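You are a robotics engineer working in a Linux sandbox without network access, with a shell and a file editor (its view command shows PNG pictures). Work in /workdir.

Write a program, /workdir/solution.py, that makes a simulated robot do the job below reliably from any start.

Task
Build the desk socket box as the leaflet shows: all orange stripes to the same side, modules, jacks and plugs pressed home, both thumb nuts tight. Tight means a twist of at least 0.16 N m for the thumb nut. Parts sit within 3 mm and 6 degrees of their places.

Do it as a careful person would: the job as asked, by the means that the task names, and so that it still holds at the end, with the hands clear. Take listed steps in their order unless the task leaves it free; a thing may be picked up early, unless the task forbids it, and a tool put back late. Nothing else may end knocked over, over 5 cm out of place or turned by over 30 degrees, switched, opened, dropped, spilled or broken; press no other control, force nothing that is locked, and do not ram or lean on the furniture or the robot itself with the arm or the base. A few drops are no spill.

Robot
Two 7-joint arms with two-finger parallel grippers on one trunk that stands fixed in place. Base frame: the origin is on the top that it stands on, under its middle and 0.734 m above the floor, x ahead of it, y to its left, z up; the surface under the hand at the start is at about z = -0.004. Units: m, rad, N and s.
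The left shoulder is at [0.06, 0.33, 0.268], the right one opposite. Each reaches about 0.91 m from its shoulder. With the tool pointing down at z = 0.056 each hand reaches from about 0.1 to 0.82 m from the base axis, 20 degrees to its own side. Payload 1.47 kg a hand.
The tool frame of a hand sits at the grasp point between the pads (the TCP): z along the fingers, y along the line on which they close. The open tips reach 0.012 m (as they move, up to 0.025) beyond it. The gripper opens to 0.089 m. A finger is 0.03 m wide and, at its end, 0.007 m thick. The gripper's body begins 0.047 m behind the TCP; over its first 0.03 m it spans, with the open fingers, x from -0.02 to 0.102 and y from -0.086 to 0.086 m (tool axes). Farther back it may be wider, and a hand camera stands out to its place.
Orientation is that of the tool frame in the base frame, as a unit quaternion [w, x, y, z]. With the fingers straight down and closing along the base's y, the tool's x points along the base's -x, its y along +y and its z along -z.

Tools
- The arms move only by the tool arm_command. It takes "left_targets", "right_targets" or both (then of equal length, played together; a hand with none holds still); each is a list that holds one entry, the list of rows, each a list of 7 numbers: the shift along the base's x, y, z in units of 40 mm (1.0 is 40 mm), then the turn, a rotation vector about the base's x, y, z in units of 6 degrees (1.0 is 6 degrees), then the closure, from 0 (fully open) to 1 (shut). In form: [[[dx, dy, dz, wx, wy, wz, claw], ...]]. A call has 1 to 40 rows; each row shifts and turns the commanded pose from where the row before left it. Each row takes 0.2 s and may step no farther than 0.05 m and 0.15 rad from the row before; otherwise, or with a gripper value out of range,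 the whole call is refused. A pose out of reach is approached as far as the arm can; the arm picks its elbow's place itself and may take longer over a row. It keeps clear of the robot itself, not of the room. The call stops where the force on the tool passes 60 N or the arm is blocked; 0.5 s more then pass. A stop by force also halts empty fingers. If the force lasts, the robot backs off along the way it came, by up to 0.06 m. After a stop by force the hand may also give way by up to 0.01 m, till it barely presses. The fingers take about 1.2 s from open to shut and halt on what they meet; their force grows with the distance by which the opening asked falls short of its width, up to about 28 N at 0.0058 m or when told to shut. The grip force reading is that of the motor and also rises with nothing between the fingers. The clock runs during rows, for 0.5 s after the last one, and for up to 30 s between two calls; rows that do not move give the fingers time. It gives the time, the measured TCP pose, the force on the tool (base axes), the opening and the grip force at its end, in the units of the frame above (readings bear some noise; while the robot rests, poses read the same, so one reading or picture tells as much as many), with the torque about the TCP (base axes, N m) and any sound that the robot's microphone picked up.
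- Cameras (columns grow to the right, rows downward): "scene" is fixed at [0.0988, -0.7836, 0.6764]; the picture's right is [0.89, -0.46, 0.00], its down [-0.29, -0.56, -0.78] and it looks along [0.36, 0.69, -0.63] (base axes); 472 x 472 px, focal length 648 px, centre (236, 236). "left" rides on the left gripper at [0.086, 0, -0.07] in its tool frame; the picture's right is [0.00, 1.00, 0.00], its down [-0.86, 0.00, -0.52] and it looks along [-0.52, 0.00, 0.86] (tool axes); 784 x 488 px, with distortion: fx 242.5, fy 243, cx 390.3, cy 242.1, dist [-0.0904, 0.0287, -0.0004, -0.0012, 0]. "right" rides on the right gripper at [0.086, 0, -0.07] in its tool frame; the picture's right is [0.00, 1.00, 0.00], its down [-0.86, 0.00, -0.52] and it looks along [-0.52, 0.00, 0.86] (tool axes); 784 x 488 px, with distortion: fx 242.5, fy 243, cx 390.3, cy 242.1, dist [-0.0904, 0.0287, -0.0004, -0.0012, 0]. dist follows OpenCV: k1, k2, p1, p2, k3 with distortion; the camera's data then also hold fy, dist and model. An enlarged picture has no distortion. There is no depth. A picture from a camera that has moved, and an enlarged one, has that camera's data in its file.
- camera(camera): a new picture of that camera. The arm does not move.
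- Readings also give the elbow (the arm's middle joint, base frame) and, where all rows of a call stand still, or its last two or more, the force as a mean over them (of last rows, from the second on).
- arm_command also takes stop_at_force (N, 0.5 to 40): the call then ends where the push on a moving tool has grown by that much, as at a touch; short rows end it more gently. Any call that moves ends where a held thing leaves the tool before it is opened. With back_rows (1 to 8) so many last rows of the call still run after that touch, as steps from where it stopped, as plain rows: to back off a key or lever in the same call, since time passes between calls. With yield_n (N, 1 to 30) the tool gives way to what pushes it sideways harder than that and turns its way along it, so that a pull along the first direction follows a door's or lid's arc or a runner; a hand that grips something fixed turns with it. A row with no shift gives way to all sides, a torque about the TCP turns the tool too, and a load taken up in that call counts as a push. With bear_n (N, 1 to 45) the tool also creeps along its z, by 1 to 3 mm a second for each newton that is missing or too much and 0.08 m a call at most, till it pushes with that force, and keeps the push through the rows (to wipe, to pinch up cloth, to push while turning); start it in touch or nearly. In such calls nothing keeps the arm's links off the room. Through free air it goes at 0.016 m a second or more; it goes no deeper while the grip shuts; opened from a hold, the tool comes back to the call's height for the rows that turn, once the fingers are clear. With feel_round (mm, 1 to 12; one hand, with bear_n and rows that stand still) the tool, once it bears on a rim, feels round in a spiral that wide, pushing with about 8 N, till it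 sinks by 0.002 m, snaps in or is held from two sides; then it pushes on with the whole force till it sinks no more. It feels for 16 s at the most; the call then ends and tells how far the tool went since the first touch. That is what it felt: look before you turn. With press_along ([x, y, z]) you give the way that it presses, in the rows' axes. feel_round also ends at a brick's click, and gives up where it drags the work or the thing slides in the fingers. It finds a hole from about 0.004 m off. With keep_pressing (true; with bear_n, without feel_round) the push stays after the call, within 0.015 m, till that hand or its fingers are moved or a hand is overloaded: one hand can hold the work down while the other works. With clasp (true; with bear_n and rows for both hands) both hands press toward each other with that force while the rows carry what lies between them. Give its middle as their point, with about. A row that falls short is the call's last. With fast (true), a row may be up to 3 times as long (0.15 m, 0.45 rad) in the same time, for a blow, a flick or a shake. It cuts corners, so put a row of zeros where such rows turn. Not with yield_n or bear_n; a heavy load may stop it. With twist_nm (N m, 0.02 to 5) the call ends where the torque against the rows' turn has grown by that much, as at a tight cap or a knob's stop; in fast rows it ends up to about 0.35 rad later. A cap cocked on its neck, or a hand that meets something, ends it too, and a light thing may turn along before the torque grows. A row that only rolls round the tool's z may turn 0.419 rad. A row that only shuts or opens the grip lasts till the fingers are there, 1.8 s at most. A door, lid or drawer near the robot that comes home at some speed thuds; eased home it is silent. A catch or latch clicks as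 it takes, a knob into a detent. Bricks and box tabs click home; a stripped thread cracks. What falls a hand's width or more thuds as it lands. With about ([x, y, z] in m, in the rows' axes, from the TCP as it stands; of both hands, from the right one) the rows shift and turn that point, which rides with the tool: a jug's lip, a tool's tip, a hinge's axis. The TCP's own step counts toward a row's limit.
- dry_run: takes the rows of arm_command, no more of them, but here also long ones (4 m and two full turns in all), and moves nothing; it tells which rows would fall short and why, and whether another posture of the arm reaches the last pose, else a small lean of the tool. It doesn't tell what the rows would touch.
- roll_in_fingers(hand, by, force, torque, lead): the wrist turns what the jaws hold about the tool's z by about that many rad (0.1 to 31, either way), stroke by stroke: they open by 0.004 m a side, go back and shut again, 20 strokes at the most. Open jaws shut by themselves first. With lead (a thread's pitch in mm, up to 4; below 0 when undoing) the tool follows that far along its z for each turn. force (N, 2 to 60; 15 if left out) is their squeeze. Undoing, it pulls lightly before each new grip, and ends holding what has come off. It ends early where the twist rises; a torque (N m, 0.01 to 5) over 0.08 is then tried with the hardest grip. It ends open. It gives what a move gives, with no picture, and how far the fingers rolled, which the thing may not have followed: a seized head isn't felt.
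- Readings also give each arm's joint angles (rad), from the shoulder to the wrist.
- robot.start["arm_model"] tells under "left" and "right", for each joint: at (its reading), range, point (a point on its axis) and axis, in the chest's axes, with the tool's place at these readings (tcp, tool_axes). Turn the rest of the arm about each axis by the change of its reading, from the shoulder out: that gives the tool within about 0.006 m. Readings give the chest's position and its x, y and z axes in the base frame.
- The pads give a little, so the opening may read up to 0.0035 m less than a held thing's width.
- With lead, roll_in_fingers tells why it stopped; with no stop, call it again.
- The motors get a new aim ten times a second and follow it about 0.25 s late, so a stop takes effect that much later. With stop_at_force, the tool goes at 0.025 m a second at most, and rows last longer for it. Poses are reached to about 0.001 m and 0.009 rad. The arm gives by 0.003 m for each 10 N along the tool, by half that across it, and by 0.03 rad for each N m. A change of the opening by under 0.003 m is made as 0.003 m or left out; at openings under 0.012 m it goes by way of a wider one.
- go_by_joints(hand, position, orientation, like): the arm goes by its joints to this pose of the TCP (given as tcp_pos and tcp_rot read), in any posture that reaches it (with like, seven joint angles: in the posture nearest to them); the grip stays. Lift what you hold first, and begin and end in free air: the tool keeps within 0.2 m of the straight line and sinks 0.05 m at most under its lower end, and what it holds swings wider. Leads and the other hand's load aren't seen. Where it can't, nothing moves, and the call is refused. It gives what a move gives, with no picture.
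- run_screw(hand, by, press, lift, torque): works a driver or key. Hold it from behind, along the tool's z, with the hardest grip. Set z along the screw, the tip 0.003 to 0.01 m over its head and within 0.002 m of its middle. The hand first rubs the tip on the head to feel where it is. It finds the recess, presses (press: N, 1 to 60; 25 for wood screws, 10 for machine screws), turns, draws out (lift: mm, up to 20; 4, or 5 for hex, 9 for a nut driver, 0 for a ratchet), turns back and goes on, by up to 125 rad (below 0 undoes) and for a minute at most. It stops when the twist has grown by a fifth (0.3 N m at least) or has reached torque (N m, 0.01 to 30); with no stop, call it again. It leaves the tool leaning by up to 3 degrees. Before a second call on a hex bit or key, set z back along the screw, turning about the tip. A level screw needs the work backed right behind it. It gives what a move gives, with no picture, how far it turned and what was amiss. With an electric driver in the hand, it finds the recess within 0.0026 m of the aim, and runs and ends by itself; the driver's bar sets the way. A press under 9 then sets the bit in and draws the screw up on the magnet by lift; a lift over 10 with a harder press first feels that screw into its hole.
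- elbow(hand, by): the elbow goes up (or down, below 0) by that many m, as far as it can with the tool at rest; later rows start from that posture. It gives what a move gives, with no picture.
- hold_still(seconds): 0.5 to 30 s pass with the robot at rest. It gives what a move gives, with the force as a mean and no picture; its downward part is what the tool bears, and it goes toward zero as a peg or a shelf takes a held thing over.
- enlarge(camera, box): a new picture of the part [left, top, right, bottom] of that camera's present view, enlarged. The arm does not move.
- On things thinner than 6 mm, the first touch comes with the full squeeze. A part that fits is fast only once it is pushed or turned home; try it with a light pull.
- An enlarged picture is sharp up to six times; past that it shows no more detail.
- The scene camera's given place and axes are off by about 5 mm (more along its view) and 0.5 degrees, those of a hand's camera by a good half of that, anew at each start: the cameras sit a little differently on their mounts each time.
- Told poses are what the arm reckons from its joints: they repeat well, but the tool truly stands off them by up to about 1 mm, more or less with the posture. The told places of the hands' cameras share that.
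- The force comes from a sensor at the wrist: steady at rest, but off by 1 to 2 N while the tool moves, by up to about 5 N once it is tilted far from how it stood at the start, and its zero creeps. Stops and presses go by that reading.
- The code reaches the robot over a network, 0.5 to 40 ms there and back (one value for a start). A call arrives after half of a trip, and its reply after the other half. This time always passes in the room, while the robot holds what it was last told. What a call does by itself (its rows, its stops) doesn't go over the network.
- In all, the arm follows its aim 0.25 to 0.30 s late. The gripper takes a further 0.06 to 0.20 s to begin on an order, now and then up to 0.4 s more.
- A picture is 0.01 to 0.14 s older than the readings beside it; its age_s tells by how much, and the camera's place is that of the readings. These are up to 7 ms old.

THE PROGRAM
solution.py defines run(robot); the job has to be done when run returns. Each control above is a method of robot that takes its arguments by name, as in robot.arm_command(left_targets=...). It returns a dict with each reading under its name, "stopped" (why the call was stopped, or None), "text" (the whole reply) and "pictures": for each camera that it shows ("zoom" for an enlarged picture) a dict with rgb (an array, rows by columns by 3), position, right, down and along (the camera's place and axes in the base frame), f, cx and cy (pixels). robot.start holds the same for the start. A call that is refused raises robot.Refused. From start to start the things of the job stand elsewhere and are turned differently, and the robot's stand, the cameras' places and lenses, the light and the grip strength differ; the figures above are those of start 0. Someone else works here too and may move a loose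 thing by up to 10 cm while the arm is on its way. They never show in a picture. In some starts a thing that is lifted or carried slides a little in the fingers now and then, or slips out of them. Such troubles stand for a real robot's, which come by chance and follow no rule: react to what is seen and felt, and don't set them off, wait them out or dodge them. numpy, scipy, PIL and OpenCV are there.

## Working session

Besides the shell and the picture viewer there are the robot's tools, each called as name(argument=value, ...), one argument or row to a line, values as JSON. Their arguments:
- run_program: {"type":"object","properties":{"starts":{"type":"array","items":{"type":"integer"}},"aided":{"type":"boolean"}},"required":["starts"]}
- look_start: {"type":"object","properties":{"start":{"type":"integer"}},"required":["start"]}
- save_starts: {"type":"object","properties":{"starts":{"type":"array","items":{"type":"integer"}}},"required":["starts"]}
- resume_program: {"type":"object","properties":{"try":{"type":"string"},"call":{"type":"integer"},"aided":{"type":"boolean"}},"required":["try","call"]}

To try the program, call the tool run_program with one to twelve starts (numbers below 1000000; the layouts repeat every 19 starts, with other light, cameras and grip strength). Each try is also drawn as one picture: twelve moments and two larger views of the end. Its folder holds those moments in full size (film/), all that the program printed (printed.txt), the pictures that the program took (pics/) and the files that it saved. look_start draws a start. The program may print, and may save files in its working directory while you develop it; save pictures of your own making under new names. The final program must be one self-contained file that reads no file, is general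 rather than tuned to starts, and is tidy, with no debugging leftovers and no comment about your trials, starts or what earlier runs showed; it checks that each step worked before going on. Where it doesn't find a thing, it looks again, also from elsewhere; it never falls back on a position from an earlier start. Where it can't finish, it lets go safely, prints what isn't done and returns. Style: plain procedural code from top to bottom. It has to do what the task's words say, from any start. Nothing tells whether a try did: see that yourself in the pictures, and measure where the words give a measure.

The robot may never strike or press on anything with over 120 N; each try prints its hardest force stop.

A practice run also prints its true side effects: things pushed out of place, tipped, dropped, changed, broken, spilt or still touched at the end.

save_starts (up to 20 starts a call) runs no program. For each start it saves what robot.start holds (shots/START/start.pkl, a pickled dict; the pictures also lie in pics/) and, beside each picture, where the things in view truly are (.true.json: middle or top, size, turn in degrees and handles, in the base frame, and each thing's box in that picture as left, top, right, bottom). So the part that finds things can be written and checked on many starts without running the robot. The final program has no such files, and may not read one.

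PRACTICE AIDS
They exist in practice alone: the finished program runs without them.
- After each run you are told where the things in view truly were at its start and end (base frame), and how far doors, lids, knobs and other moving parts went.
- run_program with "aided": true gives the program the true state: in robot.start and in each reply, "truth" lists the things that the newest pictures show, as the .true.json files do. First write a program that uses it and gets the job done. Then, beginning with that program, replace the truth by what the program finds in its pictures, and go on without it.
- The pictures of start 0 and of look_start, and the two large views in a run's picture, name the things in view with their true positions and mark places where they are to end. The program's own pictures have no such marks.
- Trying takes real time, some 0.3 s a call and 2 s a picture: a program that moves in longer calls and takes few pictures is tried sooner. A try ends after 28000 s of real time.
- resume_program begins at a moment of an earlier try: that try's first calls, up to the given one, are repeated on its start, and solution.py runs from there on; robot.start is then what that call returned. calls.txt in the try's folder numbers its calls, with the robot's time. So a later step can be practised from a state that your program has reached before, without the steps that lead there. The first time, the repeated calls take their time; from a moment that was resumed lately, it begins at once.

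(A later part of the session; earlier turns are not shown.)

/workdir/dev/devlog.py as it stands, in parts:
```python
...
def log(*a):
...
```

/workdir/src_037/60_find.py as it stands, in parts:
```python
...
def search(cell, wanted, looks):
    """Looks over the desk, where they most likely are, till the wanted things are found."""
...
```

View /workdir/runs/037_start79/film.png

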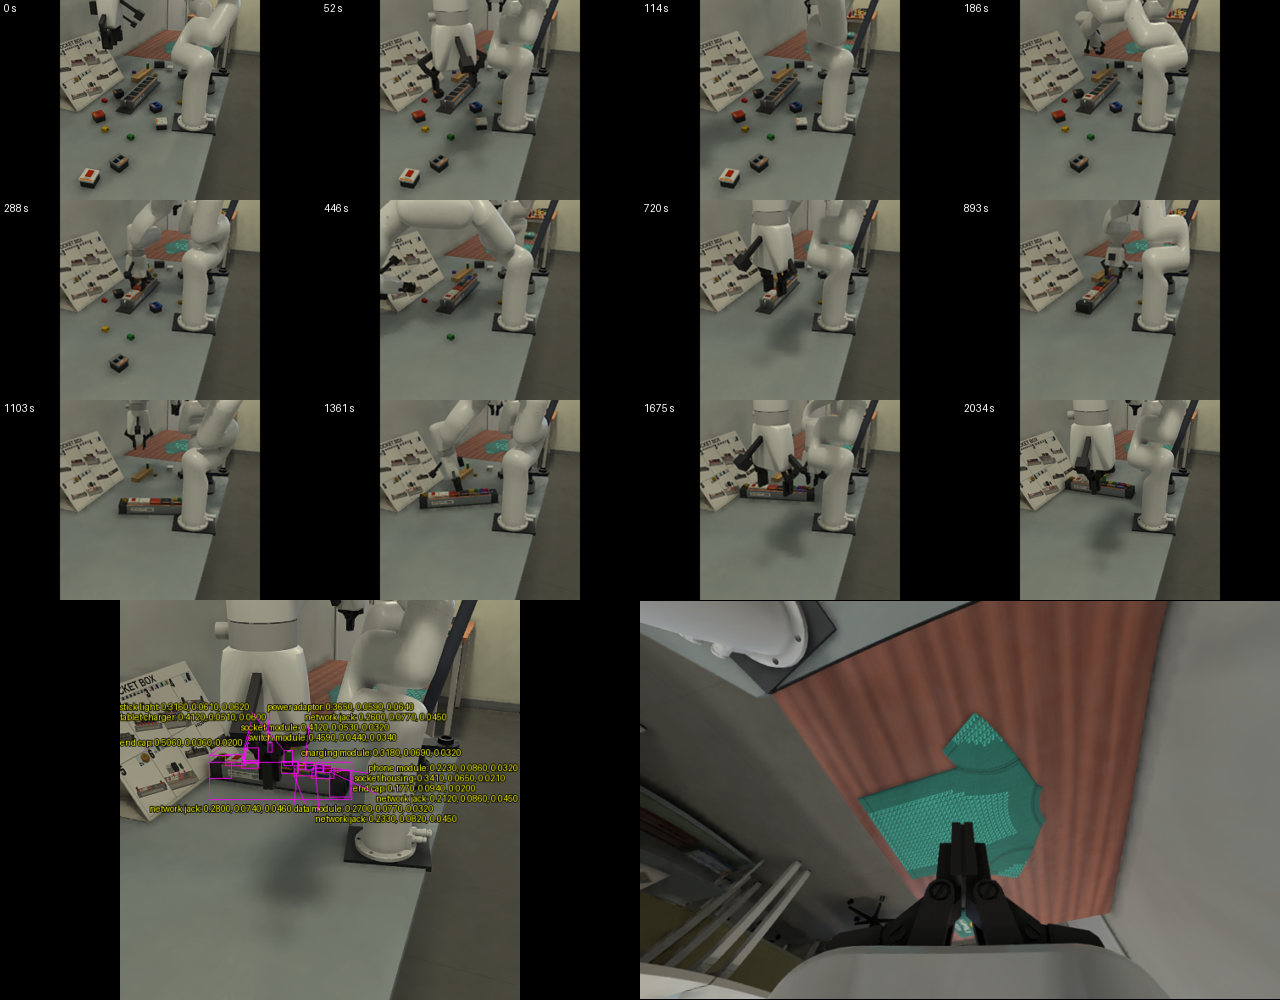

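```bash
cd /workdir && cat > dev/tw.py <<'EOF'
import sys, glob, re
for run in sys.argv[1:]:
    for d in sorted(glob.glob("/workdir/runs/%s_start*" % run)):
        try: L = open(d + "/log.txt").read().split("\n")
        except Exception: continue
        out = []; want = False
        for l in L:
            m = re.search(r"stroke ([\d.]+) True (\S+) \[(.*?)\] (\S+)", l)
            if m: out.append("%.0f/%.2f" % (float(m.group(1)), -float(m.group(4)))); want = True
            m = re.search(r"seat seen (\S+) \[.*?\] (\S+)", l)
            if m and want: out[-1] += "/%.1f" % float(m.group(2)) if float(m.group(1)) > 0.4 else "/LOST"; want = False
            if "tightened" in l: out.append("|")
        if out: print(d.split("/")[-1], " ".join(out))
EOF
python3 dev/tw.py 031 034 037
```

```text
031_start27 180/0.18/0.3 8/0.20/-0.3 | 60/0.19/0.0 8/0.21/0.1 |
031_start29 195/0.28/0.1 22/0.13/-0.1 | 8/0.13/0.2 15/0.35/-0.1 |
031_start34 210/0.13/-0.0 8/0.16/-0.0 | 8/0.13/0.0 8/0.25/0.0 |
031_start36 202/0.23/-0.1 0/0.18/0.1 | 8/0.20/-0.0 0/0.25/0.0 |
031_start37 188/0.23/0.1 0/0.23/-0.0 | 8/0.10/0.0 8/0.27/-0.0 |
031_start41 202/0.33/0.0 0/0.31/-0.1 |
031_start42 188/0.27/0.1 0/0.35/-0.1 | 60/-0.06/-0.3 8/0.21/-0.2 |
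031_start44 202/0.22/0.1 22/0.19/-0.2 | 15/0.01/-0.1 15/0.01/0.0 |
034_start40 188/0.12/-0.0 8/0.31/-0.1 | 60/0.23/-0.0 0/0.16/0.0 |
034_start45 218/0.09/-0.2 8/-0.02/0.1 | 22/-0.03/-0.0 22/0.01/-0.0 |
034_start47 188/0.20/-0.0 0/0.10/-0.0 |
034_start49 218/0.04/0.0 8/-0.07/-0.0 | 22/-0.03/0.1 22/-0.06/0.0 |
034_start50 195/0.07/-0.2 22/0.06/0.2 | 15/-0.03/0.0 15/-0.02/0.0 |
034_start51 120/0.19/-0.0 15/0.02/0.0 | 22/0.12/0.0 22/0.13/-0.0 |
034_start52 195/0.27/-0.0 0/0.15/0.2 | 22/0.25/0.0 8/0.24/-0.0 |
034_start54 195/0.27/-0.1 22/0.05/0.0 | 8/0.24/-0.1 15/0.25/-0.0 |
034_start57 195/0.06/-0.1 15/-0.05/0.1 | 30/0.08/0.1 30/-0.00/-0.1 |
034_start58 210/0.27/-0.4 30/0.20/0.0 | 60/-0.16/0.1 15/0.18/0.0 |
034_start60 210/0.02/-0.1 30/0.01/0.1 |
034_start62 120/0.05/-0.1 112/0.01/-0.4 225/0.13/0.5 0/0.08/-0.1 | 52/0.17/0.3 0/0.19/-0.4 |
037_start63 188/0.19/0.0 8/0.16/0.0 | 8/0.27/0.0 15/0.31/0.1 |
037_start64 210/0.17/-0.4 0/-0.06/0.0 | 22/0.17/-0.0 22/0.10/0.1 |
037_start65 225/0.09/0.1 8/-0.00/-0.0 | 22/0.10/-0.4 22/-0.01/0.3 |
037_start66 210/0.24/-0.2 0/0.12/-0.3 | 15/0.21/-0.0 15/0.19/-0.5 |
037_start67 195/0.25/0.0 22/0.25/0.0 | 8/0.27/0.0 15/0.22/0.0 |
037_start68 225/0.15/0.0 8/0.07/0.0 | 30/0.23/0.0 0/0.04/0.0 0/0.07/0.0 |
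037_start71 195/0.18/0.1 30/0.14/-0.0 | 0/0.23/-0.0 8/0.32/0.0 |
037_start73 195/0.22/-0.0 15/0.17/0.0 | 38/0.12/-0.3 0/0.04/0.0 |
037_start74 210/0.17/-0.3 0/0.17/-0.0 | 30/0.14/-0.1 0/-0.01/0.0 |
037_start75 210/0.05/-0.1 30/0.06/-0.0 | 15/0.10/0.0 15/-0.01/0.0 |
037_start76 195/-0.00/-0.0 15/-0.06/0.0 | 38/-0.04/-0.0 38/-0.04/-0.0 38/-0.03/-0.0 0/-0.03/0.0 0/-0.00/0.1 |
037_start79 202/0.17/-1.2 98/-0.04/LOST 30/0.21/-5.9 90/-0.04/LOST 30/0.22/-6.5 22/0.18/-1.8 | 30/0.12/-0.3 22/0.08/LOST 8/-0.06/0.0 8/-0.02/0.0 |
```

```bash
cd /workdir && cat src/45_clear.py src/50_motion.py
```

```text
# ---------------------------------------------------------------- keeping clear

def tip_of(opening):
    """How far the finger tips reach beyond the TCP."""
    return np.sqrt(0.055 ** 2 - (opening / 2 - 0.00895) ** 2) - 0.03004


def hand_balls(opening):
    """Middles and radii of balls that cover a hand, in its tool frame."""
    tip, half = tip_of(opening) / MM, opening / 2 / MM
    side = [(x, half + 3.5, tip - z, 3.5) for x in np.linspace(-12.5, 12.5, 7) for z in (3.5, 8)]
    side += [(x, half + 6.5, tip - z, 6.5) for x in (-9.5, 0, 9.5) for z in (16.5, 24, 32, 40)]
    side += [(0, half + 12, tip - 47, 13), (0, half + 26, tip - 61, 15), (0, half / 2 + 30.5, tip / 2 - 76, 15)]
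    side += [(2, 28, -71, 24), (0, 17, -105, 36), (-38, 10, -95, 20)]
    middle = [(2, 0, -71, 24), (88, 0, -78, 21), (66, 0, -95, 13), (46, 0, -108, 14), (0, 0, -140, 42), (0, 0, -175, 43)]
    balls = np.vstack([side, np.multiply(side, (1, -1, 1, 1)), middle]) * MM
    return balls[:, :3], balls[:, 3]


def hand_screens(opening):
    """Boxes of the fingers and the gripper's body, which hide things from its camera."""
    tip, half = tip_of(opening), opening / 2
    side = np.array([[(-0.016, half, tip - 0.012), (0.016, half + 0.007, tip)],
                     [(-0.016, half, tip - 0.045), (0.016, half + 0.013, tip - 0.010)],
                     [(-0.016, half + 0.003, tip - 0.080), (0.016, half + 0.040, tip - 0.040)]])
    return np.vstack([side, np.sort(side * (1, -1, 1), 1), [[(-0.025, -0.055, -0.09), (0.027, 0.055, -0.046)]]])


def link_balls(arm, q):
    link, middle, radius = arm.balls
    frames = joint_frames(arm, q)[:, link]
    return np.einsum("nbij,bj->nbi", frames[..., :3, :3], middle) + frames[..., :3, 3], radius


def box_at(place, half):
    return np.array([np.subtract(place, half), np.add(place, half)])


def fixtures():
    """The robot's own mast and the feet of its arms: pose, box and the margin round it."""
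    mast = pose(turn(-Y * 0.24), (0, 0, 0.1))
    feet = [(np.eye(4), box_at((0.052, y, -0.01), (0.087, 0.065, 0.01)), 3 * MM) for y in (-0.33, 0.33)]
    return feet + [(np.eye(4), box_at((0, 0, 0), (0.005, 0.005, 0.02)), 0.052), (mast, box_at((0, 0, 0.4), (0, 0, 0.4)), 0.035),
                   (np.eye(4), box_at((-0.02, 0, 0.088), (0.1, 0.027, 0.014)), 7 * MM)]


def solids(cell, *ignore):
    """What stands on the desk, as pose, box and the margin round it; with the housing, what sits in it is ignored too."""
    found = fixtures() + [(np.eye(4), box_at(arm.shoulder * (1, 1, 0.5), (0, 0, 0.17)), 0.065) for arm in cell.arms]
    for thing in cell.things:
        if thing.pose is not None and thing not in ignore and not (thing.seated and cell.housing in ignore):
            found += [(thing.pose, box, 0.5 * MM if thing.seated else thing.margin) for box in thing.shape["boxes"]]
    return found


def backdrop(cell):
    """The leaflet's prop and the wall behind it; till the leaflet is found, wherever they might be."""
    leaflets = [cell.leaflet.pose]
    if cell.leaflet.pose is None:
        leaflets = [pose(turn(Z * (yaw - np.pi / 2))) @ pose(turn(-X * LEAFLET_LEAN), (0, 0.46, 0)) for yaw in (-0.25, 0.25)]
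    props = [(t, box_at((0, 0.09, 0.15), (0.2 * len(leaflets), 0.08, 0.14)), 7 * MM) for t in leaflets]
    return props + [(t @ pose(turn(X * LEAFLET_LEAN)), box_at((0, 1.19, 0), (2, 1, 2)), 0.0) for t in leaflets]


def obstacles(cell, *ignore):
    return solids(cell, *ignore) + backdrop(cell)


def desk_top(cell, margin):
    return np.eye(4), box_at((0, 0, cell.desk - 1), (2, 2, 1)), margin


def arm_solids(arm, q):
    """The room that the robot keeps free round an arm."""
    links, radii = link_balls(arm, q[None])
    hand = [(apply(tools_at(arm, q[None])[0], np.array([0.02, 0, z])), 0.1) for z in (-0.05, -0.15)]
    upper = [(middle, 0.13) for middle in links[0, :6:2]]
    return [(np.eye(4), box_at(middle, 0), radius + 0.04) for middle, radius in [*zip(links[0], radii), *hand, *upper]]


def other_of(cell, arm):
    return cell.arms[cell.arms[0] is arm]


def parking_spots(arm):
    return np.array([pose(turn(Z * yaw) @ DOWN, (0.22, 0.63 * arm.side, 0.3)) for yaw in np.arange(0, 360, 30) * DEG])


def parked_solids(arm):
    return arm_solids(arm, joints_for(arm, parking_spots(arm)[:1])[0][0])


def gaps(tools, middles, radii, boxes, most=0.02):
    """For a body of balls at each of a batch of poses, the least gap to the boxes, up to the most that matters."""
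    balls = (tools[:, :3].transpose(1, 0, 2).reshape(-1, 4) @ np.vstack([middles.T, np.ones(len(middles))])).astype(np.float32)
    return ball_gaps(balls.reshape(3, len(tools), len(middles)), np.broadcast_to(radii, len(middles)).astype(np.float32), boxes, most)


def ball_gaps(balls, radii, boxes, most):
    least = np.full(balls.shape[1], most)
    lo, hi = (balls - radii).min(2), (balls + radii).max(2)
    for t, box, margin in boxes:
        middle, half = apply(t, (box[0] + box[1]) / 2)[:, None], (box[1] - box[0])[:, None] / 2
        extent = np.abs(t[:3, :3]) @ half + margin + most
        near = ((lo < middle + extent) & (hi > middle - extent)).all(0)
        if near.any():
            local = t[:3, :3].T.astype(np.float32) @ (balls[:, near].reshape(3, -1) - middle.astype(np.float32))
            out = np.abs(local) - half.astype(np.float32)
            gap = np.sqrt((np.maximum(out, 0) ** 2).sum(0)) + np.minimum(out.max(0), 0)
            least[near] = np.minimum(least[near], (gap.reshape(-1, len(radii)) - radii).min(1) - margin)
    return least


def room_at(points, boxes, most=0.02):
    return ball_gaps(points.T[..., None], np.zeros(1), boxes, most)


def spread_over(poses, points):
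    return points @ poses[:, :3, :3].transpose(0, 2, 1) + poses[:, None, :3, 3]


def hand_gaps(tools, opening, boxes, most=0.02):
    middles, radii = hand_balls(opening)
    return np.minimum(*[gaps(tools, middles[part], radii[part], boxes, most) for part in (radii < 0.01, radii > 0.01)])


def arm_gaps(arm, q, boxes):
    """The gaps of the wrist and the forearm's end; the rest of the arm can't meet anything."""
    middles, radii = link_balls(arm, q)
    return ball_gaps(middles[:, 10:].transpose(2, 0, 1), radii[10:], boxes, 0.05)


def hull_points(shape):
    return np.vstack([corners(*box) for box in shape["boxes"]])


def bottom_of(shape, t):
    return apply(t, hull_points(shape))[:, 2].min()


def top_of(shape, t):
    return apply(t, hull_points(shape))[:, 2].max()


def load_gaps(tools, shape, in_hand, boxes):
    hull = np.vstack([list(itertools.product(*np.linspace(*box, 3).T)) for box in shape["boxes"]])
    return gaps(tools, apply(in_hand, hull), 0, boxes)
# ---------------------------------------------------------------- moving

DOWN = np.diag([-1.0, 1.0, -1.0])
BERTH = 0.016  # how far a travelling arm keeps off things
CLUTTER = 0.055  # how high a thing may stand that has been moved unseen


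class Setback(Exception):
    """A step didn't go as planned."""


def note(cell, reply):
    """Takes over the readings of a reply, and what was heard."""
    for arm in cell.arms:
        read = {key[len(arm.hand) + 1:]: np.array(value) for key, value in reply.items() if key.startswith(arm.hand + "_")}
        arm.tool = pose(Rotation.from_quat(np.roll(read["tcp_rot"], -1)).as_matrix(), read["tcp_pos"])
        arm.q, arm.force, arm.moment, arm.width = read["joint angles"], read["force"], read["moment"], float(read["gripper_width"])
    cell.heard += "".join(line for line in reply["text"].splitlines() if line.startswith("heard"))
    log(reply)  # dev
    for arm in cell.arms:
        if arm.held and arm.width < arm.grip_width - 6 * MM:
            part, arm.held = arm.held, None
            part.last_seen = arm.tool[:3, 3] * (1, 1, 0)
            raise Setback("the %s slipped out of the fingers" % part.name)
    return reply


def rows_through(start, poses, opening, stride, swing=0.145):
    """Rows for straight lines through the poses, in steps of at most a stride and a swing."""
    rows = []
    for a, b in zip([start, *poses], poses):
        shift, spin = b[:3, 3] - a[:3, 3], turn_between(a, b)
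        count = int(max(np.linalg.norm(shift) / stride, np.linalg.norm(spin) / swing)) + 1
        rows += [[*(shift / count / 0.04), *(spin / count / (6 * DEG)), claw_for(opening)]] * count
    return [[float(v) for v in row] for row in rows]


def claw_for(opening):
    return float(np.clip(1 - opening / WIDEST, 0, 1))


def command(cell, arm, rows, **options):
    for first in range(0, len(rows), 40):
        reply = note(cell, cell.robot.arm_command(**{arm.hand + "_targets": [rows[first:first + 40]]}, **options))
        if reply["stopped"]:
            break
    return reply


def stay(cell, arm, count, **options):
    return command(cell, arm, [[0.0] * 6 + [claw_for(arm.opening)]] * count, **options)


def nudge(cell, arm, shift, stride, **options):
    """Shifts the commanded pose, wherever a load has pushed the tool."""
    return command(cell, arm, rows_through(pose(), [pose(place=shift)], arm.opening, stride), **options)


def set_opening(cell, arm, opening):
    if abs(opening - arm.opening) > 1e-4:
        arm.opening = opening
        stay(cell, arm, 1)


def glide(cell, arm, *poses, stride=0.045, **options):
    return command(cell, arm, rows_through(arm.tool, poses, arm.opening, stride), **options)


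def off_by(a, b):
    """A distance between two poses, in which a radian counts as ten centimetres."""
    return np.linalg.norm(a[:3, 3] - b[:3, 3]) + 0.1 * np.linalg.norm(turn_between(a, b))


def line(a, b, count):
    """Poses on the straight way from a to b."""
    spin = turn_between(a, b)
    return np.array([pose(turn(spin * s) @ a[:3, :3], a[:3, 3] * (1 - s) + b[:3, 3] * s) for s in np.linspace(0, 1, count)])


def room_on(arm, tools, q, boxes, opening):
    """The least gap of the arm, the hand and its load at each of some poses."""
    gap = np.minimum(np.min([hand_gaps(tools, w, boxes) for w in {arm.width, opening}], 0), arm_gaps(arm, q, boxes))
    return np.minimum(gap, load_gaps(tools, arm.held.shape, arm.in_hand, boxes)) if arm.held else gap


def keeps_clear(arm, tools, q, boxes, opening):
    """Whether the arm and its load stay off everything on a way; near its ends, as far off as they are there."""
    gap = room_on(arm, tools, q, boxes, opening)
    gone = 0.1 * np.cumsum([0] + [off_by(a, b) for a, b in zip(tools, tools[1:])])
    return (gap >= np.minimum(BERTH, np.minimum(gap[0] + gone, gap[-1] + gone[-1] - gone) - 2 * MM)).all()


def swings_clear(arm, a, b, boxes, opening):
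    """Whether the joints can turn evenly from one posture to another, with the tool near the straight line."""
    q = np.linspace(a, b, int(np.abs(b - a).max() / 0.04) + 2)
    tools = tools_at(arm, q)
    stray = tools[:, :3, 3] - np.linspace(tools[0, :3, 3], tools[-1, :3, 3], len(q))
    return np.linalg.norm(stray, axis=1).max() < 0.17 and stray[:, 2].min() > -0.04 and keeps_clear(arm, tools, q, boxes, opening)


def lifts(arm, t, q, boxes, opening):
    """Poses straight over t that the arm gets to from there, and their joint angles."""
    tools = np.array([shifted(t, Z * height) for height in np.arange(0, 0.34, 0.015)])
    joints, slack = joints_for(arm, tools, q)
    gap = room_on(arm, tools, joints, boxes, opening)
    good = np.logical_and.accumulate((slack > min(0.03, max(slack[0] - 0.01, -0.5))) & (gap > min(0, gap[0] - 2 * MM)))
    return tools[good], joints[good]


def way(cell, arm, target, q, boxes, opening, floor):
    """The quickest clear way to the target: straight up, across by the joints from stop to stop, straight down."""
    places = [arm.shoulder * (1, 1, 0) + turn(Z * -arm.side * bearing) @ (radius, 0, height)
              for bearing in np.arange(-1.2, 1.6, 0.45) for radius in (0.25, 0.34, 0.45) for height in (0.2, 0.37)]
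    vias = joints_for(arm, np.array([pose(DOWN, place) for place in places]))[0]
    vias[:, 6] = (arm.q[6] + q[6]) / 2
    ups, downs = lifts(arm, arm.tool, arm.q, boxes, opening), lifts(arm, target, q, boxes, opening)
    stops, joints = (np.concatenate(lists) for lists in zip(ups, (tools_at(arm, vias), vias), downs))
    good = room_on(arm, stops, joints, [floor], opening) > BERTH - 4 * MM
    good[len(ups[0]):][:len(vias)] = room_on(arm, tools_at(arm, vias), vias, boxes, opening) > BERTH
    times = np.zeros((len(stops) + 2,) * 2)
    times[:-2, :-2] = (1 + np.abs(joints[:, None] - joints).max(2) + 0.2 * cell.dice.random(len(stops))) * good * good[:, None]
    times[-2, :len(ups[0])] = 0.01 + 5 * (ups[0][:, 2, 3] - arm.tool[2, 3])
    times[len(stops) - len(downs[0]):-2, -1] = 0.01 + 5 * (downs[0][:, 2, 3] - target[2, 3])
    checked = set()
    for _ in range(400):
        before, path = dijkstra(times, indices=len(stops), return_predecessors=True)[1], [len(stops) + 1]
        while path[0] >= 0:
            path.insert(0, before[path[0]])
        path = path[2:-1]
        if not path:
            break
        for a, b in zip(path, path[1:]):
            if (a, b) not in checked and not swings_clear(arm, joints[a], joints[b], boxes + [floor], opening):
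                times[np.ix_(*[np.nonzero(np.linalg.norm(stops[:, :3, 3] - stops[i, :3, 3], axis=1) < 0.02)[0] for i in (a, b)])] = 0
                break
            checked.add((a, b))
        else:
            return stops[path], joints[path]
    arm.failed.append(target)
    raise Setback("found no clear way for the %s arm" % arm.hand)


def by_joints(cell, arm, target, q):
    """Goes to a posture by the joints; where the robot refuses that, by rows along the same way if those get there."""
    quaternion = np.roll(Rotation.from_matrix(target[:3, :3]).as_quat(), 1)
    try:
        return note(cell, cell.robot.go_by_joints(hand=arm.hand, position=target[:3, 3].tolist(), orientation=quaternion.tolist(), like=q.tolist()))
    except cell.robot.Refused:
        rows = rows_through(arm.tool, [*tools_at(arm, np.linspace(arm.q, q, 8)[1:-1]), target], arm.opening, 0.045)
        trial = cell.robot.dry_run(**{arm.hand + "_targets": [rows[:40]]})
        log("refused", arm.hand, "from", arm.tool[:3, 3], arm.q, "to", target[:3, 3], q, traceback.format_exc().split("\n")[-2], trial["text"][-150:])  # dev
        return trial if "would fall short" in trial["text"] else command(cell, arm, rows)


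def arrived(arm, reply, target, within=6 * MM):
    if reply["stopped"] or off_by(arm.tool, target) > within:
        arm.failed.append(target)
        raise Setback("the %s arm didn't arrive: %s" % (arm.hand, reply["stopped"]))


def travel(cell, arm, target, opening=None):
    """Takes the tool to a pose in free air, and then sets the opening of empty fingers."""
    q, slack = joints_for(arm, target[None])
    if slack[0] < 0:
        raise Setback("a pose is out of the %s arm's reach" % arm.hand)
    opening = arm.opening if opening is None else opening
    width, other = arm.width if arm.held else opening, other_of(cell, arm)
    boxes, floor = obstacles(cell) + arm_solids(other, other.q) + [desk_top(cell, 0)], desk_top(cell, CLUTTER)
    far = bool(np.linalg.norm(arm.tool[:2, 3] - target[:2, 3]) > 0.03)
    straight = line(arm.tool, target, 16), np.linspace(arm.q, q[0], 16)
    if np.abs(q[0] - arm.q).max() > 0.5 or far and room_on(arm, *straight, [floor], width).min() < 0 or not keeps_clear(arm, *straight, boxes, width):
        stops, joints = way(cell, arm, target, q[0], boxes, width, floor)
        if stops[0][2, 3] > arm.tool[2, 3] + 4 * MM:
            arrived(arm, glide(cell, arm, stops[0]), stops[0])
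        for stop, angles in zip(stops[1:], joints[1:]):
            arrived(arm, by_joints(cell, arm, stop, angles), stop)
        log("travel", arm.hand, len(stops), "level", stops[-1][2, 3], "planned", joints[-1], "off", np.abs(arm.q - joints[-1]).max())  # dev
    if off_by(arm.tool, target) > 1 * MM or opening != arm.opening:
        arm.opening = opening
        arrived(arm, glide(cell, arm, target), target)
```

```bash
cd /workdir && for d in runs/03[47]_start*; do echo -n "$(basename $d) "; grep -E "stroke [0-9.]+ False" $d/log.txt | sed -E 's/.*False \S+ \[[^]]*\] (\S+) .*/\1/' | sort -g | sed -n '1p;$p' | tr '\n' ' '; grep -E " strokes " $d/log.txt | sed -E 's/.*strokes //' | tr '\n' ';' ; echo; done; dev/T 037_start73 1440 1600 150 | head -70;  dev/T 037_start74 1390 1440 150
```

```text
034_start40 -0.04 0.04 left 0 [   0. -240.];right -0.009 [-320. -380.];
034_start45 -0.02 0.17 right 0 [-300. -540.];right -0.009 [-320. -380.];
034_start47 -0.02 0.01 right 0 [-295. -535.];
034_start49 -0.01 0.17 right 0 [-200. -440.];left -0.009 [-325. -385.];
034_start50 -0.06 0.0 left 0 [ -75. -315.];right 0.009 [-145. -205.];
034_start51 -0.04 0.24 left 0 [ -45. -285.];right -0.009 [-325. -385.];
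034_start52 -0.03 0.05 right 0 [-305. -545.];right -0.009 [-320. -350.];
034_start54 -0.05 0.15 right 0 [-255. -495.];right -0.009 [-325. -385.];
034_start57 -0.03 0.05 right 0 [-175. -415.];left -0.009 [-345. -405.];
034_start58 -0.02 0.06 left 0 [   0. -240.];right 0.009 [-140. -200.];
034_start60 0.0 0.03 left 0 [   0. -240.];
034_start62 -0.01 0.07 left 0 [-340. -580.];right -0.009 [-320. -380.];
037_start63 -0.06 0.23 right 0 [-170. -410.];left -0.009 [-325. -385.];
037_start64 -0.01 0.09 left 0 [ -45. -285.];right -0.009 [-320. -380.];
037_start65 -0.05 0.03 left 0 [ -10. -250.];right 0.009 [-140. -200.];
037_start66 -0.07 0.23 left 0 [   0. -240.];right 0.009 [-140. -200.];
037_start67 -0.04 0.19 right 0 [-120. -360.];left -0.009 [-325. -385.];
037_start68 -0.04 0.2 right 0 [-200. -440.];left -0.009 [-325. -385.];
037_start71 -0.03 0.18 left 0 [-335. -575.];right 0.009 [-140. -200.];
037_start73 -0.05 0.02 right 0 [-255. -495.];right 0.009 [-145. -205.];
037_start74 -0.03 0.24 left 0 [-340. -580.];left -0.009 [-345. -405.];
037_start75 -0.03 0.15 right 0 [-310. -550.];right -0.009 [-325. -385.];
037_start76 -0.08 0.04 right 0 [-175. -415.];left -0.009 [-345. -405.];
037_start79 -0.04 0.09 left 0 [-295. -535.];left 0 [-255. -495.];right 0 [-185. -425.];right -0.009 [-320. -380.];right -0.009 [-320. -380.];right -0.009 [-345. -405.];
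1442.3 load stick light 0.65 [0.17 0.05 0.10] [0.07 0.11 0.01] or 0.75 [-2.96 -0.14 4.25] 2.00 {p162}
1442.3 seat seen 0.89 [0.79 0.13 0.78] 0.15 {p163}
1444.4 lined up [0.75 0.42 15.58] [-0.17 -0.09 0.04] lean 0.36
1445.9 >> stopped in row 5 TOUCH
1445.9 inserted [0.58 0.57 15.58] [0.1 0.2 0.8]
1447.5 >> stopped in row 5 TOUCH
1447.5 pushed [-0.36 0.15 15.58] [0.6 0.3 0.6]
1464.5 >> the right tool went since the first touch: [0.0, -0.00, -0.00]
1464.5 felt [2.54 -0.28 9.69] [-5.2 1.5 7.3]
1481.2 >> the right tool went since the first touch: [0.00, 0.00, -0.00]
1481.2 felt [1.59 2.01 9.38] [-5.6 2.1 7.3]
1482.8 load stick light 0.68 [-0.01 0.00 0.01] [-0.03 -0.01 0.01] or 0.75 [1.80 0.09 -2.93] 0.73 {p164}
1482.8 seat seen 0.87 [1.91 0.09 0.89] -0.18 {p165}
1484.9 lined up [0.56 0.27 15.16] [-0.25 0.00 0.05] lean 0.47
1486.5 >> stopped in row 5 TOUCH
1486.5 inserted [0.58 0.26 15.16] [0. -0.2 1.2]
1488.1 >> stopped in row 5 TOUCH
1488.1 pushed [-0.01 0.72 15.16] [0.2 0.1 1.2]
1494.6 >> the right tool went since the first touch: [-0.00, -0.00, -0.00] | stopped in row 3: it sank and bears again, or is held from two sides
1494.6 felt [3.42 -0.05 9.96] [0.3 0.7 0.8]
1511.7 >> the right tool went since the first touch: [0.00, 0.00, -0.00]
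1511.7 felt [2.98 2.43 9.16] [-2.2 1. 6.1]
1513.4 load stick light 0.67 [-0.07 -0.00 -0.02] [0.01 -0.02 0.01] or 0.74 [-2.34 -0.15 2.18] 4.50 {p166}
1513.4 seat seen 0.88 [2.66 0.27 0.73] -0.41 {p167}
1514.5 load stick light 0.65 [-0.05 -0.02 -0.06] [0.04 0.09 0.01] or 0.74 [-2.93 -0.19 3.53] 1.75 {p168}
1514.5 seat seen 0.88 [-0.16 0.36 0.79] 0.00 {p169}
1516.6 lined up [0.5 0.36 15.25] [-0.06 -0.11 0.02] lean 0.32
1518.4 >> stopped in row 6 TOUCH
1518.4 inserted [-0.27 0.63 15.16] [0.5 0.2 0.9]
1520.0 >> stopped in row 6 TOUCH
1520.0 pushed [0.11 -0.28 15.16] [0.2 0.1 1.2]
1526.0 >> the right tool went since the first touch: [-0.00, -0.00, -0.00] | stopped in row 3: it sank and bears again, or is held from two sides
1526.0 felt [3.28 -0.57 9.85] [0.7 0.5 0.9]
1542.9 >> the right tool went since the first touch: [0.00, -0.00, -0.00]
1542.9 felt [5.17 2.66 9.36] [1.3 4.6 5.8]
1543.8 SETBACK the stick light didn't go in
1549.3 load stick light 0.55 [-0.01 -0.07 0.02] [-0.07 -0.08 -0.01] or 0.67 [-0.74 -0.31 0.32] 1.32 {p170}
1553.0 >> stopped in row 12 TOUCH {p171}
1554.1 >> stopped in row 3 TOUCH
1554.1 put down stick light 5.43 [0.4 -0.1 1.1]
1559.4 housing [317.78 -81.51 -0.36] [-0.02 0.37 -75.71] 0.84 {p172}
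1562.6 housing [318.01 -81.38 -0.09] [-0.04 0.33 -75.69] 0.86 {p173}
1562.6 FOUND [('housing', 1.0), ('leaflet', 0.0), ('stand', 0.63), ('switch module', 0.5), ('white socket module', 0.5), ('red socket module', 0.5), (
1566.8 ===== stick light
1566.8 plan stick light 0.33 direct 0.33 here 0.16 there 0.16
1575.9 inspect stick light -> stick light 0.74 0.74 0.74 [0.54 -0.18 1.31] [0.10 0.58 -0.73] {p174,175}
1581.8 gripped stick light 10.1 of 10.0 off [-0.20 0.03 -1.11] [0.03 -0.10 0.04] [-0.2 0.4 0.3] 27.7
1583.2 load stick light 0.38 [0.03 -0.01 0.09] [-0.23 -0.03 0.02] or 0.58 [-0.01 0.10 4.12] 0.17 {p176}
1583.2 SLID
1586.3 load stick light 0.38 [0.01 -0.02 -0.00] [-0.00 0.04 -0.00] or 0.73 [-2.07 0.02 -0.85] 5.08 {p177}
1586.3 SLID
1586.3 seat seen 0.89 [-0.02 -0.74 -0.31] 0.05 {p178}
1587.7 load stick light 0.74 [0.09 -0.02 -0.01] [-0.04 0.13 -0.00] or 0.84 [0.49 -0.07 -0.36] 0.32 {p179}
1587.7 seat seen 0.90 [0.00 0.27 -0.42] 0.0 {p180}
1589.8 lined up [0.23 -0.16 13.19] [-0.08 0.10 0.07] lean 5.28
1592.3 inserted [0.87 0.29 4.49] [-1.6 1.7 8.4]
1593.7 pressed [-0.2 0.1 -0.5] [-0.4 1.3 12.9] 10.1 [-1.37 1.41 -4.5] 1.92
1595.0 pressed [-0.3 0.4 -1.6] [-3. 3.3 19.2] 10.1 [-1.85 2.72 -9.] 3.29
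1596.5 >> heard: snap
1596.5 pressed [-0.6 0.8 -5.5] [-1.3 0. 18.1] 10.1 [-3.53 4.74 -13.5] 5.89
1390.2 >> stopped in row 7 TOUCH
1390.2 pushed [-0.88 -0.01 8.00] [2.5 1.7 -1.3]
1407.4 >> the right tool went since the first touch: [0.00, -0.00, -0.00]
1407.4 felt [0.65 0.36 7.53] [-4.5 7.4 6.8]
1409.8 >> stopped in row 9 TOUCH
1409.8 pushed [0.82 0.44 7.30] [0.4 -0.3 0.5]
1410.7 >> heard: pop
1411.4 load stick light 0.62 [0.04 0.03 0.03] [0.02 0.09 -0.00] or 0.66 [0.14 0.08 -0.18] 0.31 {p164}
1411.4 seat seen 0.57 [-1.80 -2.19 0.43] -0.43 {p165}
1418.0 lined up [-1.22 0.37 15.49] [0.07 -0.21 0.42] lean 17.50
1420.5 >> heard: snap | stopped in row 10 TOUCH
1420.5 inserted [-0.57 0.46 7.32] [1.2 -1.2 -0.2]
1422.2 >> stopped in row 6 TOUCH
1422.2 pushed [-0.55 0.30 7.32] [1.3 -1.1 -0.2]
1424.2 >> stopped in row 8 TOUCH
1424.2 pushed [-0.72 0.35 7.30] [1.3 -0.7 -0.7]
1426.7 >> heard: snap
1426.7 pushed [-1.61 0.63 3.69] [-5. -7.1 20.4]
1428.4 pressed [-0.6 0.4 -0.3] [-2.4 -2. 25.3] 10.1 [-3.50 -2.74 -4.5] 4.23
1429.7 pressed [-0.7 0.4 -0.6] [-1.2 0.6 29.8] 10.1 [-4.60 -4.89 -9.] 6.63
1431.0 pressed [-0.3 1.5 -2.] [-2.2 2.8 34.2] 10.1 [-5.00 -5.73 -13.5] 7.55
1432.3 pressed [-0.3 1.9 -2.7] [-0.8 1.8 39.5] 10.1 [-6.31 -6.58 -18.] 8.98
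1433.7 pressed [-0.5 1.9 -5.9] [-1.2 3.5 40.9] 10.1 [-6.91 -8.33 -22.5] 10.77
1435.0 pressed [-0.3 1.7 -11.1] [0.5 5.3 38.9] 10.1 [-7.51 -9.22 -27.] 11.85
1436.3 pressed [-0.5 1.4 -15.5] [1.6 3.6 40.] 10.1 [-7.47 -9.02 -31.5] 11.65
1437.7 pressed [-0.4 1.4 -20.] [-1.1 4.1 40.9] 10.1 [-6.67 -9.37 -36.] 11.50
```

```bash
cd /workdir && for s in 63 74 76 75; do echo == $s; grep -E "stroke |nut seen|tightened|torque grew" runs/037_start$s/log.txt | sed -E 's/ +/ /g' | cut -c1-150 | awk '/tightened/{for(i=n-9;i<n;i++) if(i>=0) print a[i]; print; n=0; next} {a[n++]=$0}'; done
```

```text
== 63
 961.3 stroke 240.0 False 1.7465 [ 1.5 -0.5 -0.1] 0.0 24.0 27.6 [-0.278 -0.147 0.104]
 973.1 stroke 240.0 False 1.0799 [-2.1 -2.5 0.2] 0.03 24.8 28.3 [-0.478 -0.447 -0.516]
 976.9 nut seen 0.8281 [ 0.186 -0.038 0.453] 29.2908
 984.0 >> stopped in row 27 (right hand): the torque grew by the amount asked; the commanded pose is now the measured one
 984.0 stroke 187.5 True 0.4528 [-3.7 -2. 3.4] -0.19 24.5 28.3 [-0.071 -1.102 -0.679]
 987.8 nut seen 0.8337 [ 0.192 0.002 -0.071] 28.2373
 991.0 >> stopped in row 3 (right hand): the torque grew by the amount asked; the commanded pose is now the measured one
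 991.0 stroke 7.5 True -0.071 [-0.3 -0.5 0.5] -0.16 24.8 28.5 [ 0.183 -0.828 -0.3 ]
 992.8 nut seen 0.7891 [ 0.2 -0.018 -0.028] 27.5996
 992.8 tightened 2 -0.0282
1240.7 stroke 60.0 False 0.535 [-4.5 -2.2 3.7] -0.02 24.5 27.6 [-0.513 -0.362 0.462]
1247.6 stroke 60.0 False 0.3683 [-3.5 0.1 -0.1] -0.06 24.5 28.0 [-0.313 0.238 -0.738]
1253.8 stroke 60.0 False 0.2017 [-4.6 -3.5 0.4] 0.23 24.8 28.1 [-0.613 -0.362 -0.338]
1259.3 >> stopped in row 3 (left hand): the torque grew by the amount asked; the commanded pose is now the measured one
1259.3 stroke 7.5 True 0.035 [-0.9 -0.4 0. ] -0.27 23.5 28.1 [-0.352 0.152 -0.538]
1261.2 nut seen 0.703 [-0.159 0.074 0.081] 21.9891
1264.0 >> stopped in row 3 (left hand): the torque grew by the amount asked; the commanded pose is now the measured one
1264.0 stroke 15.0 True 0.0805 [-0.5 0.1 0.5] -0.31 23.5 27.7 [-0.258 -1.09 0.296]
1265.7 nut seen 0.7035 [-0.097 0.059 0.139] 20.1185
1265.7 tightened 2 0.139
== 74
 907.1 stroke 240.0 False 1.4433 [-2.6 2. 1.2] 0.04 24.1 27.3 [0.204 0.494 0.242]
 920.0 stroke 240.0 False 0.7766 [-0.9 3.5 0.2] 0.04 24.4 28.0 [-0.196 0.494 0.119]
 924.6 nut seen 0.7945 [0.304 0.537 0.123] 28.1392
 936.6 >> stopped in row 29 (left hand): the torque grew by the amount asked; the commanded pose is now the measured one
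 936.6 stroke 210.0 True 0.1233 [ 0. -0.1 -0.4] -0.17 23.5 27.4 [ 0.16 -0.307 -0.616]
 940.3 nut seen 0.6378 [ 0.179 0.383 -0.448] 15.4026
 946.4 >> stopped in row 2 (left hand): the torque grew by the amount asked; the commanded pose is now the measured one
 946.4 stroke 0.0 True -0.4479 [-0.4 -2.4 -0.5] -0.17 23.5 28.4 [-0.494 -0.211 -0.089]
 948.0 nut seen 0.7212 [ 0.284 0.408 -0.439] 5.6257
 948.0 tightened 2 -0.4391
1195.9 stroke 60.0 False 0.5439 [-0.8 0.6 1.8] 0.03 24.9 28.1 [-0.299 0.377 0.49 ]
1201.6 stroke 60.0 False 0.3773 [-3.8 0.3 2. ] 0.05 24.9 28.1 [-0.699 -0.023 0.49 ]
1208.1 stroke 60.0 False 0.2106 [-2. 2.3 2.5] 0.24 23.5 27.9 [-0.299 0.177 0.69 ]
1214.7 >> stopped in row 6 (left hand): the torque grew by the amount asked; the commanded pose is now the measured one
1214.7 stroke 30.0 True 0.0439 [0.1 0.2 0.6] -0.14 23.5 27.8 [-0.331 0.527 0.09 ]
1216.5 nut seen 0.8124 [-0.183 0.062 0.143] 24.471
1219.7 >> stopped in row 2 (left hand): the torque grew by the amount asked; the commanded pose is now the measured one
1219.7 stroke 0.0 True 0.1431 [-0.6 0.7 0.5] 0.01 24.4 27.8 [-0.659 0.439 0.626]
1221.9 nut seen 0.8232 [-0.174 0.107 0.226] 20.4571
1221.9 tightened 2 0.2264
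== 76
1107.8 stroke 240.0 False 1.6997 [ 2.9 1.1 -3.6] 0.02 23.7 28.1 [-0.634 -0.033 0.091]
1122.1 stroke 240.0 False 1.033 [-2.4 -2.4 0.9] 0.04 24.7 28.6 [-0.234 0.067 -0.276]
1125.8 nut seen 0.8621 [ 0.261 -0.01 0.307] 18.8057
1133.1 >> stopped in row 27 (right hand): the torque grew by the amount asked; the commanded pose is now the measured one
1133.1 stroke 195.0 True 0.3074 [ 0.3 -0.3 -0.3] 0.0 23.9 27.7 [-0.26 -0.137 -0.168]
1136.4 nut seen 0.8733 [ 0.256 -0.023 -0.111] 20.7297
1138.9 >> stopped in row 4 (right hand): the torque grew by the amount asked; the commanded pose is now the measured one
1138.9 stroke 15.0 True -0.1105 [-0.9 -1.1 -0.3] 0.06 23.9 27.9 [-0.22 0.09 -0.06]
1141.1 nut seen 0.8578 [ 0.263 -0.025 -0.119] 20.3704
1141.1 tightened 2 -0.1193
1451.8 stroke 60.0 False 0.1222 [ 0.7 -0.2 0.6] 0.02 24.7 28.0 [-0.201 0.353 -0.274]
1458.3 stroke 60.0 False -0.0445 [1.3 0.1 0.4] 0.04 24.7 28.1 [-0.201 0.153 0.226]
1464.7 stroke 60.0 False -0.2112 [ 0.6 -0.3 0.6] 0.04 24.7 27.2 [-0.401 0.653 -0.574]
1468.7 >> stopped in row 2 (left hand): the torque grew by the amount asked; the commanded pose is now the measured one
1468.7 stroke 0.0 True -0.3778 [-0.2 -1.1 0.5] 0.03 24.4 28.4 [ 0.078 -0.017 0.226]
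1470.4 nut seen 0.6935 [-0.038 0.123 0.136] 20.4933
1472.9 >> stopped in row 2 (left hand): the torque grew by the amount asked; the commanded pose is now the measured one
1472.9 stroke 0.0 True 0.1364 [-0.7 -0.5 0.7] 0.0 24.4 28.2 [0.081 0.092 0.066]
1474.6 nut seen 0.6881 [-0.065 0.128 0.141] 20.6608
1474.6 tightened 2 0.1414
== 75
1033.5 stroke 240.0 False 1.6318 [ 0.9 3.2 -0.1] 0.02 24.1 28.1 [ 0.53 0.534 -0.003]
1046.4 stroke 240.0 False 0.9652 [ 1.6 0.7 -2.9] 0.01 24.8 28.3 [-0.27 0.134 -0.738]
1051.5 nut seen 0.7992 [-0.23 0.133 0.286] 26.5362
1063.5 >> stopped in row 29 (right hand): the torque grew by the amount asked; the commanded pose is now the measured one
1063.5 stroke 210.0 True 0.2857 [ 0.6 -0.3 0.2] -0.05 24.1 27.7 [ 0.155 0.448 -0.322]
1067.3 nut seen 0.8435 [-0.296 0.138 -0.164] 15.1613
1074.2 >> stopped in row 6 (right hand): the torque grew by the amount asked; the commanded pose is now the measured one
1074.2 stroke 30.0 True -0.1643 [ 2.1 -1.1 0.9] -0.06 24.1 28.0 [-0.133 0.313 0.157]
1076.7 nut seen 0.8322 [-0.28 0.152 -0.158] 13.517
1076.7 tightened 2 -0.1584
1333.6 stroke 60.0 False 0.5403 [-0.1 0.5 0. ] 0.02 24.1 28.1 [-0.245 -0.245 -0.403]
1340.0 stroke 60.0 False 0.3736 [ 2.1 0.6 -2.6] -0.01 24.8 27.8 [-0.045 0.055 -0.603]
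1346.5 stroke 60.0 False 0.207 [0.4 0.6 0. ] 0.15 24.8 28.1 [-0.045 -0.045 0.197]
1351.0 >> stopped in row 3 (right hand): the torque grew by the amount asked; the commanded pose is now the measured one
1351.0 stroke 15.0 True 0.0403 [1.3 0.3 0.1] -0.1 24.1 27.7 [-0.034 -0.125 -0.203]
1353.3 nut seen 0.7995 [-0.192 0.014 0.055] 1.8176
1356.8 >> stopped in row 3 (right hand): the torque grew by the amount asked; the commanded pose is now the measured one
1356.8 stroke 15.0 True 0.0553 [1.1 0. 0. ] 0.01 24.1 27.9 [-0.21 0.365 0.169]
1358.7 nut seen 0.7918 [-0.212 0.045 0.12 ] 6.5723
1358.7 tightened 2 0.12
```

```bash
cd /workdir && cat dev/devlog.py; for s in 75 76 79 63; do dev/S 037_start$s nut; done; cat src/55_look.py | sed -n 1,60p
```

```text
import os, pickle, time, traceback
np.set_printoptions(suppress=True, precision=3, linewidth=200)
DEV = dict(n=0, t=0.0, views=[], truth={}, out=None)
def log(*a):
    if DEV["out"] is None: DEV["out"] = open("log.txt", "a", buffering=1)
    if len(a) == 1 and isinstance(a[0], dict):
        r = a[0]; DEV["t"] = r["time"]; DEV["reply"] = r; DEV["n"] += 1
        for t in r.get("truth") or []: DEV["truth"][(t["name"], tuple(t["centre"]))] = t
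        skip = ("hardest press", "stops so far", "time", "left_", "right_", "chest", "left joints", "right joints", "truth", "arm_model")
        extra = [l for l in r["text"].split("\n") if l.strip() and not l.startswith(skip)]
        if extra and DEV["n"] > 1: print("%6.1f   >>" % DEV["t"], " | ".join(extra)[:500], file=DEV["out"])
        return
    print("%6.1f" % DEV["t"], *[round(float(v), 4) if isinstance(v, (float, np.floating)) else v for v in a], file=DEV["out"])
def keep(cell, arm, picture, view):
    n = len(DEV["views"]); view["n"] = n
    DEV["views"].append(n)
    meta = dict(hand=arm.hand, t=DEV["t"], width=arm.width, q=arm.q, tool=view["tool"], camera=view["camera"], told=arm.told_camera, desk=cell.desk, in_hand=arm.in_hand if arm.held else None, held=arm.held and arm.held.name, hand_camera=arm.camera,
                picture={k: v for k, v in picture.items() if k != "rgb"}, things=[(t.name, t.pose) for t in cell.things])
    os.makedirs("z", exist_ok=True); cv2.imwrite("z/%03d.jpg" % (n + 1), np.asarray(picture["rgb"])[..., ::-1], [cv2.IMWRITE_JPEG_QUALITY, 96, cv2.IMWRITE_JPEG_SAMPLING_FACTOR, cv2.IMWRITE_JPEG_SAMPLING_FACTOR_444])
    with open("views.pkl", "ab") as f: pickle.dump(meta, f)
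    log("  picture", n + 1, arm.hand)
class Counted:
    """Counts the calls, so that a saved state names the call to resume from."""
    def __init__(s, robot): s.robot = robot; s.start = robot.start; s.Refused = robot.Refused
    def __getattr__(s, name):
        def call(**k):
            r = getattr(s.robot, name)(**k)
            DEV["calls"] = DEV.get("calls", 0) + 1
            return r
        return call
def plain(v, cell):
    if isinstance(v, Record): return ("thing", cell.things.index(v))
    return v
def save_state(cell, tag):
    try: note(cell, cell.robot.hold_still(seconds=0.5))
    except Setback as e: log("SETBACK", e)
    d = dict(desk=cell.desk, things=[{k: plain(v, cell) for k, v in vars(t).items() if k not in ("shape", "kind")} for t in cell.things],
             arms=[{k: plain(v, cell) for k, v in vars(a).items()} for a in cell.arms], calls=DEV.get("calls", 0), t=DEV["t"], dice=cell.dice,
             extra={k: v for k, v in vars(cell).items() if k not in ("robot", "arms", "things", "parts", "housing", "leaflet", "stand", "dice", "desk")})
    for a in d["arms"]: a["lens"] = dict(a["lens"], rgb=np.zeros(np.shape(a["lens"]["rgb"])[:2] + (0,)))
    os.makedirs("state", exist_ok=True); pickle.dump(d, open("state/%04d.pkl" % d["calls"], "wb")); log("STATE", tag, "call", d["calls"])
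def load_state(robot, path):
    d = pickle.load(open(path, "rb")); st = pickle.load(open("/workdir/shots/0/start.pkl", "rb"))
    cell = new_cell(Record(start=st, Refused=robot.Refused)); cell.robot = Counted(robot); cell.desk = d["desk"]; cell.dice = d["dice"]; vars(cell).update(d["extra"])
    for o, v in zip(cell.things + cell.arms, d["things"] + d["arms"]):
        vars(o).update({k: cell.things[x[1]] if isinstance(x, tuple) and x[:1] == ("thing",) else x for k, x in v.items() if k not in ("margin",)})
    DEV["calls"] = d["calls"]; DEV["t"] = d["t"]; DEV["has_home"] = "home" in d["things"][0]
    return cell
def resumed(robot):
    """The saved state that belongs to the moment that this run is resumed from, or None."""
    import glob
    st = robot.start
    if "time" not in st: return load_state(robot, "/workdir/" + open("/workdir/dev/resume.txt").read().strip())
    if st["time"] < 0.1: return None
    for f in sorted(glob.glob("/workdir/runs/*/state/*.pkl"), reverse=True):
        d = pickle.load(open(f, "rb"))
        if abs(d["t"] - st["time"]) < 1.0 and all(np.abs(a["q"] - st[a["hand"] + "_joint angles"]).max() < 0.04 for a in d["arms"]):
            log("RESUMED", f, d["t"], st["time"]); cell = load_state(robot, f); note(cell, st); return cell
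    raise RuntimeError("no state for %s" % st["time"])
037_start75 placed thumb nut 582; done thumb nut 639; placed thumb nut 660; done thumb nut 829
037_start76 placed thumb nut 630; done thumb nut 687; placed thumb nut 711; done thumb nut 937
037_start79 placed thumb nut 592; setback thumb nut 650; setback thumb nut 661; setback thumb nut 737; setback thumb nut 748; done thumb nut 787; placed thumb nut 826; setback thumb nut 1012; setback thumb nut 1021; setback thumb nut 1058; setback thumb nut 1069; done thumb nut 1091
037_start63 placed thumb nut 531; done thumb nut 588; placed thumb nut 613; done thumb nut 791
# ---------------------------------------------------------------- the hand cameras

def enlarged(cell, arm, box):
    picture = cell.robot.enlarge(camera=arm.hand, box=[int(round(v)) for v in box])["pictures"]["zoom"]
    tool = camera_pose(picture) @ inverse(arm.told_camera)
    view = make_view(picture, tool @ arm.camera)
    view.update(arm=arm, tool=tool, width=arm.width)
    keep(cell, arm, picture, view)  # dev
    return view


def view_of(cell, arm, points):
    """An enlarged picture that shows these points, as far as the camera sees them."""
    lens = arm.lens
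    seen = apply(inverse(arm.tool @ arm.camera), points)
    seen[:, 2] = np.maximum(seen[:, 2], 0.5 * np.linalg.norm(seen[:, :2], axis=1))
    matrix = np.array([[lens["f"], 0, lens["cx"]], [0, lens["fy"], lens["cy"]], [0, 0, 1]], float)
    pixels = cv2.projectPoints(seen, np.zeros(3), np.zeros(3), matrix, np.array(lens["dist"], float))[0][:, 0]
    size = np.array(lens["rgb"].shape[1::-1])
    lo, hi = np.clip([pixels.min(0), pixels.max(0)], 0, size)
    half = size / 2 * np.clip(((hi - lo) / size).max(), 1 / 6, 0.75)
    middle = np.clip((lo + hi) / 2, half, size - half)
    return enlarged(cell, arm, [*(middle - half), *(middle + half)])


def finger_shape(opening):
    """The edges of the finger tips that a hand's own camera sees."""
    tip, dark, edges = tip_of(opening) / MM, contrast("black", "desk"), []
    for s in (-1, 1):
        y = s * opening / 2 / MM
        edges += [edge((-11, y - 0.1 * s, tip - 1.2), (11, y - 0.1 * s, tip - 1.2), -s * Y, Z, dark, 0, True),
                  edge((-14.1, y - 0.1 * s, tip - 4), (-14.1, y - 0.1 * s, tip - 34), -s * Y, -X, dark, 0, True),
                  edge((16, y + 7 * s, tip - 5), (16, y + 7 * s, tip - 18), X, s * Y, dark, 0, True),
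                  edge((15.1, y + 2.6 * s, tip - 1), (15.1, y + 6.2 * s, tip - 1), X, Z, dark, 0, True, 3)]
    return dict(edges=edge_table(edges), boxes=np.zeros((0, 2, 3)), spacing=2 * MM)


def calibrate(cell, arm):
    """Finds how the camera truly sits on the hand, from pictures of the fingers."""
    views, shapes = [], []
    for opening in (0.027, 0.058, 0.085):
        set_opening(cell, arm, opening)
        shapes.append(finger_shape(arm.width))
        tips = box_at((0, 0, tip_of(arm.width) - 0.017), (0.022, arm.width / 2 + 0.013, 0.023))
        views.append(view_of(cell, arm, apply(arm.tool, corners(*tips))))
        views[-1]["camera"] = arm.told_camera
    t, origin = np.eye(4), np.zeros(3)
    for span in ((5, 5, 5, 0, 0, 0), (2, 2, 2, 10, 10, 10)):
        t, _ = search_pose(views[1], shapes[1], t, origin, np.array(span) * MM, 2 * MM, 4000)
    t, share = polish_pose(views, shapes, t, origin, np.array([4, 4, 4, 8, 8, 8]) * MM, np.eye(4), 2 * MM, np.array([1, 0.7, 0.5, 0.3, 0.2]) * MM)
    log("calibrated", arm.hand, t[:3, 3] / MM, turn_between(np.eye(4), t) / DEG, share)  # dev
    if share < 0.7:
        travel(cell, arm, cell.dice.choice(parking_spots(arm)))
        raise Setback("can't make out the %s fingers" % arm.hand)
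    arm.camera = inverse(t) @ arm.told_camera


def new_cell(robot):
    start = robot.start
    cell = Record(robot=robot, arms=[new_arm(start, hand) for hand in ("left", "right")], desk=-0.004, heard="", reserved=[],
```

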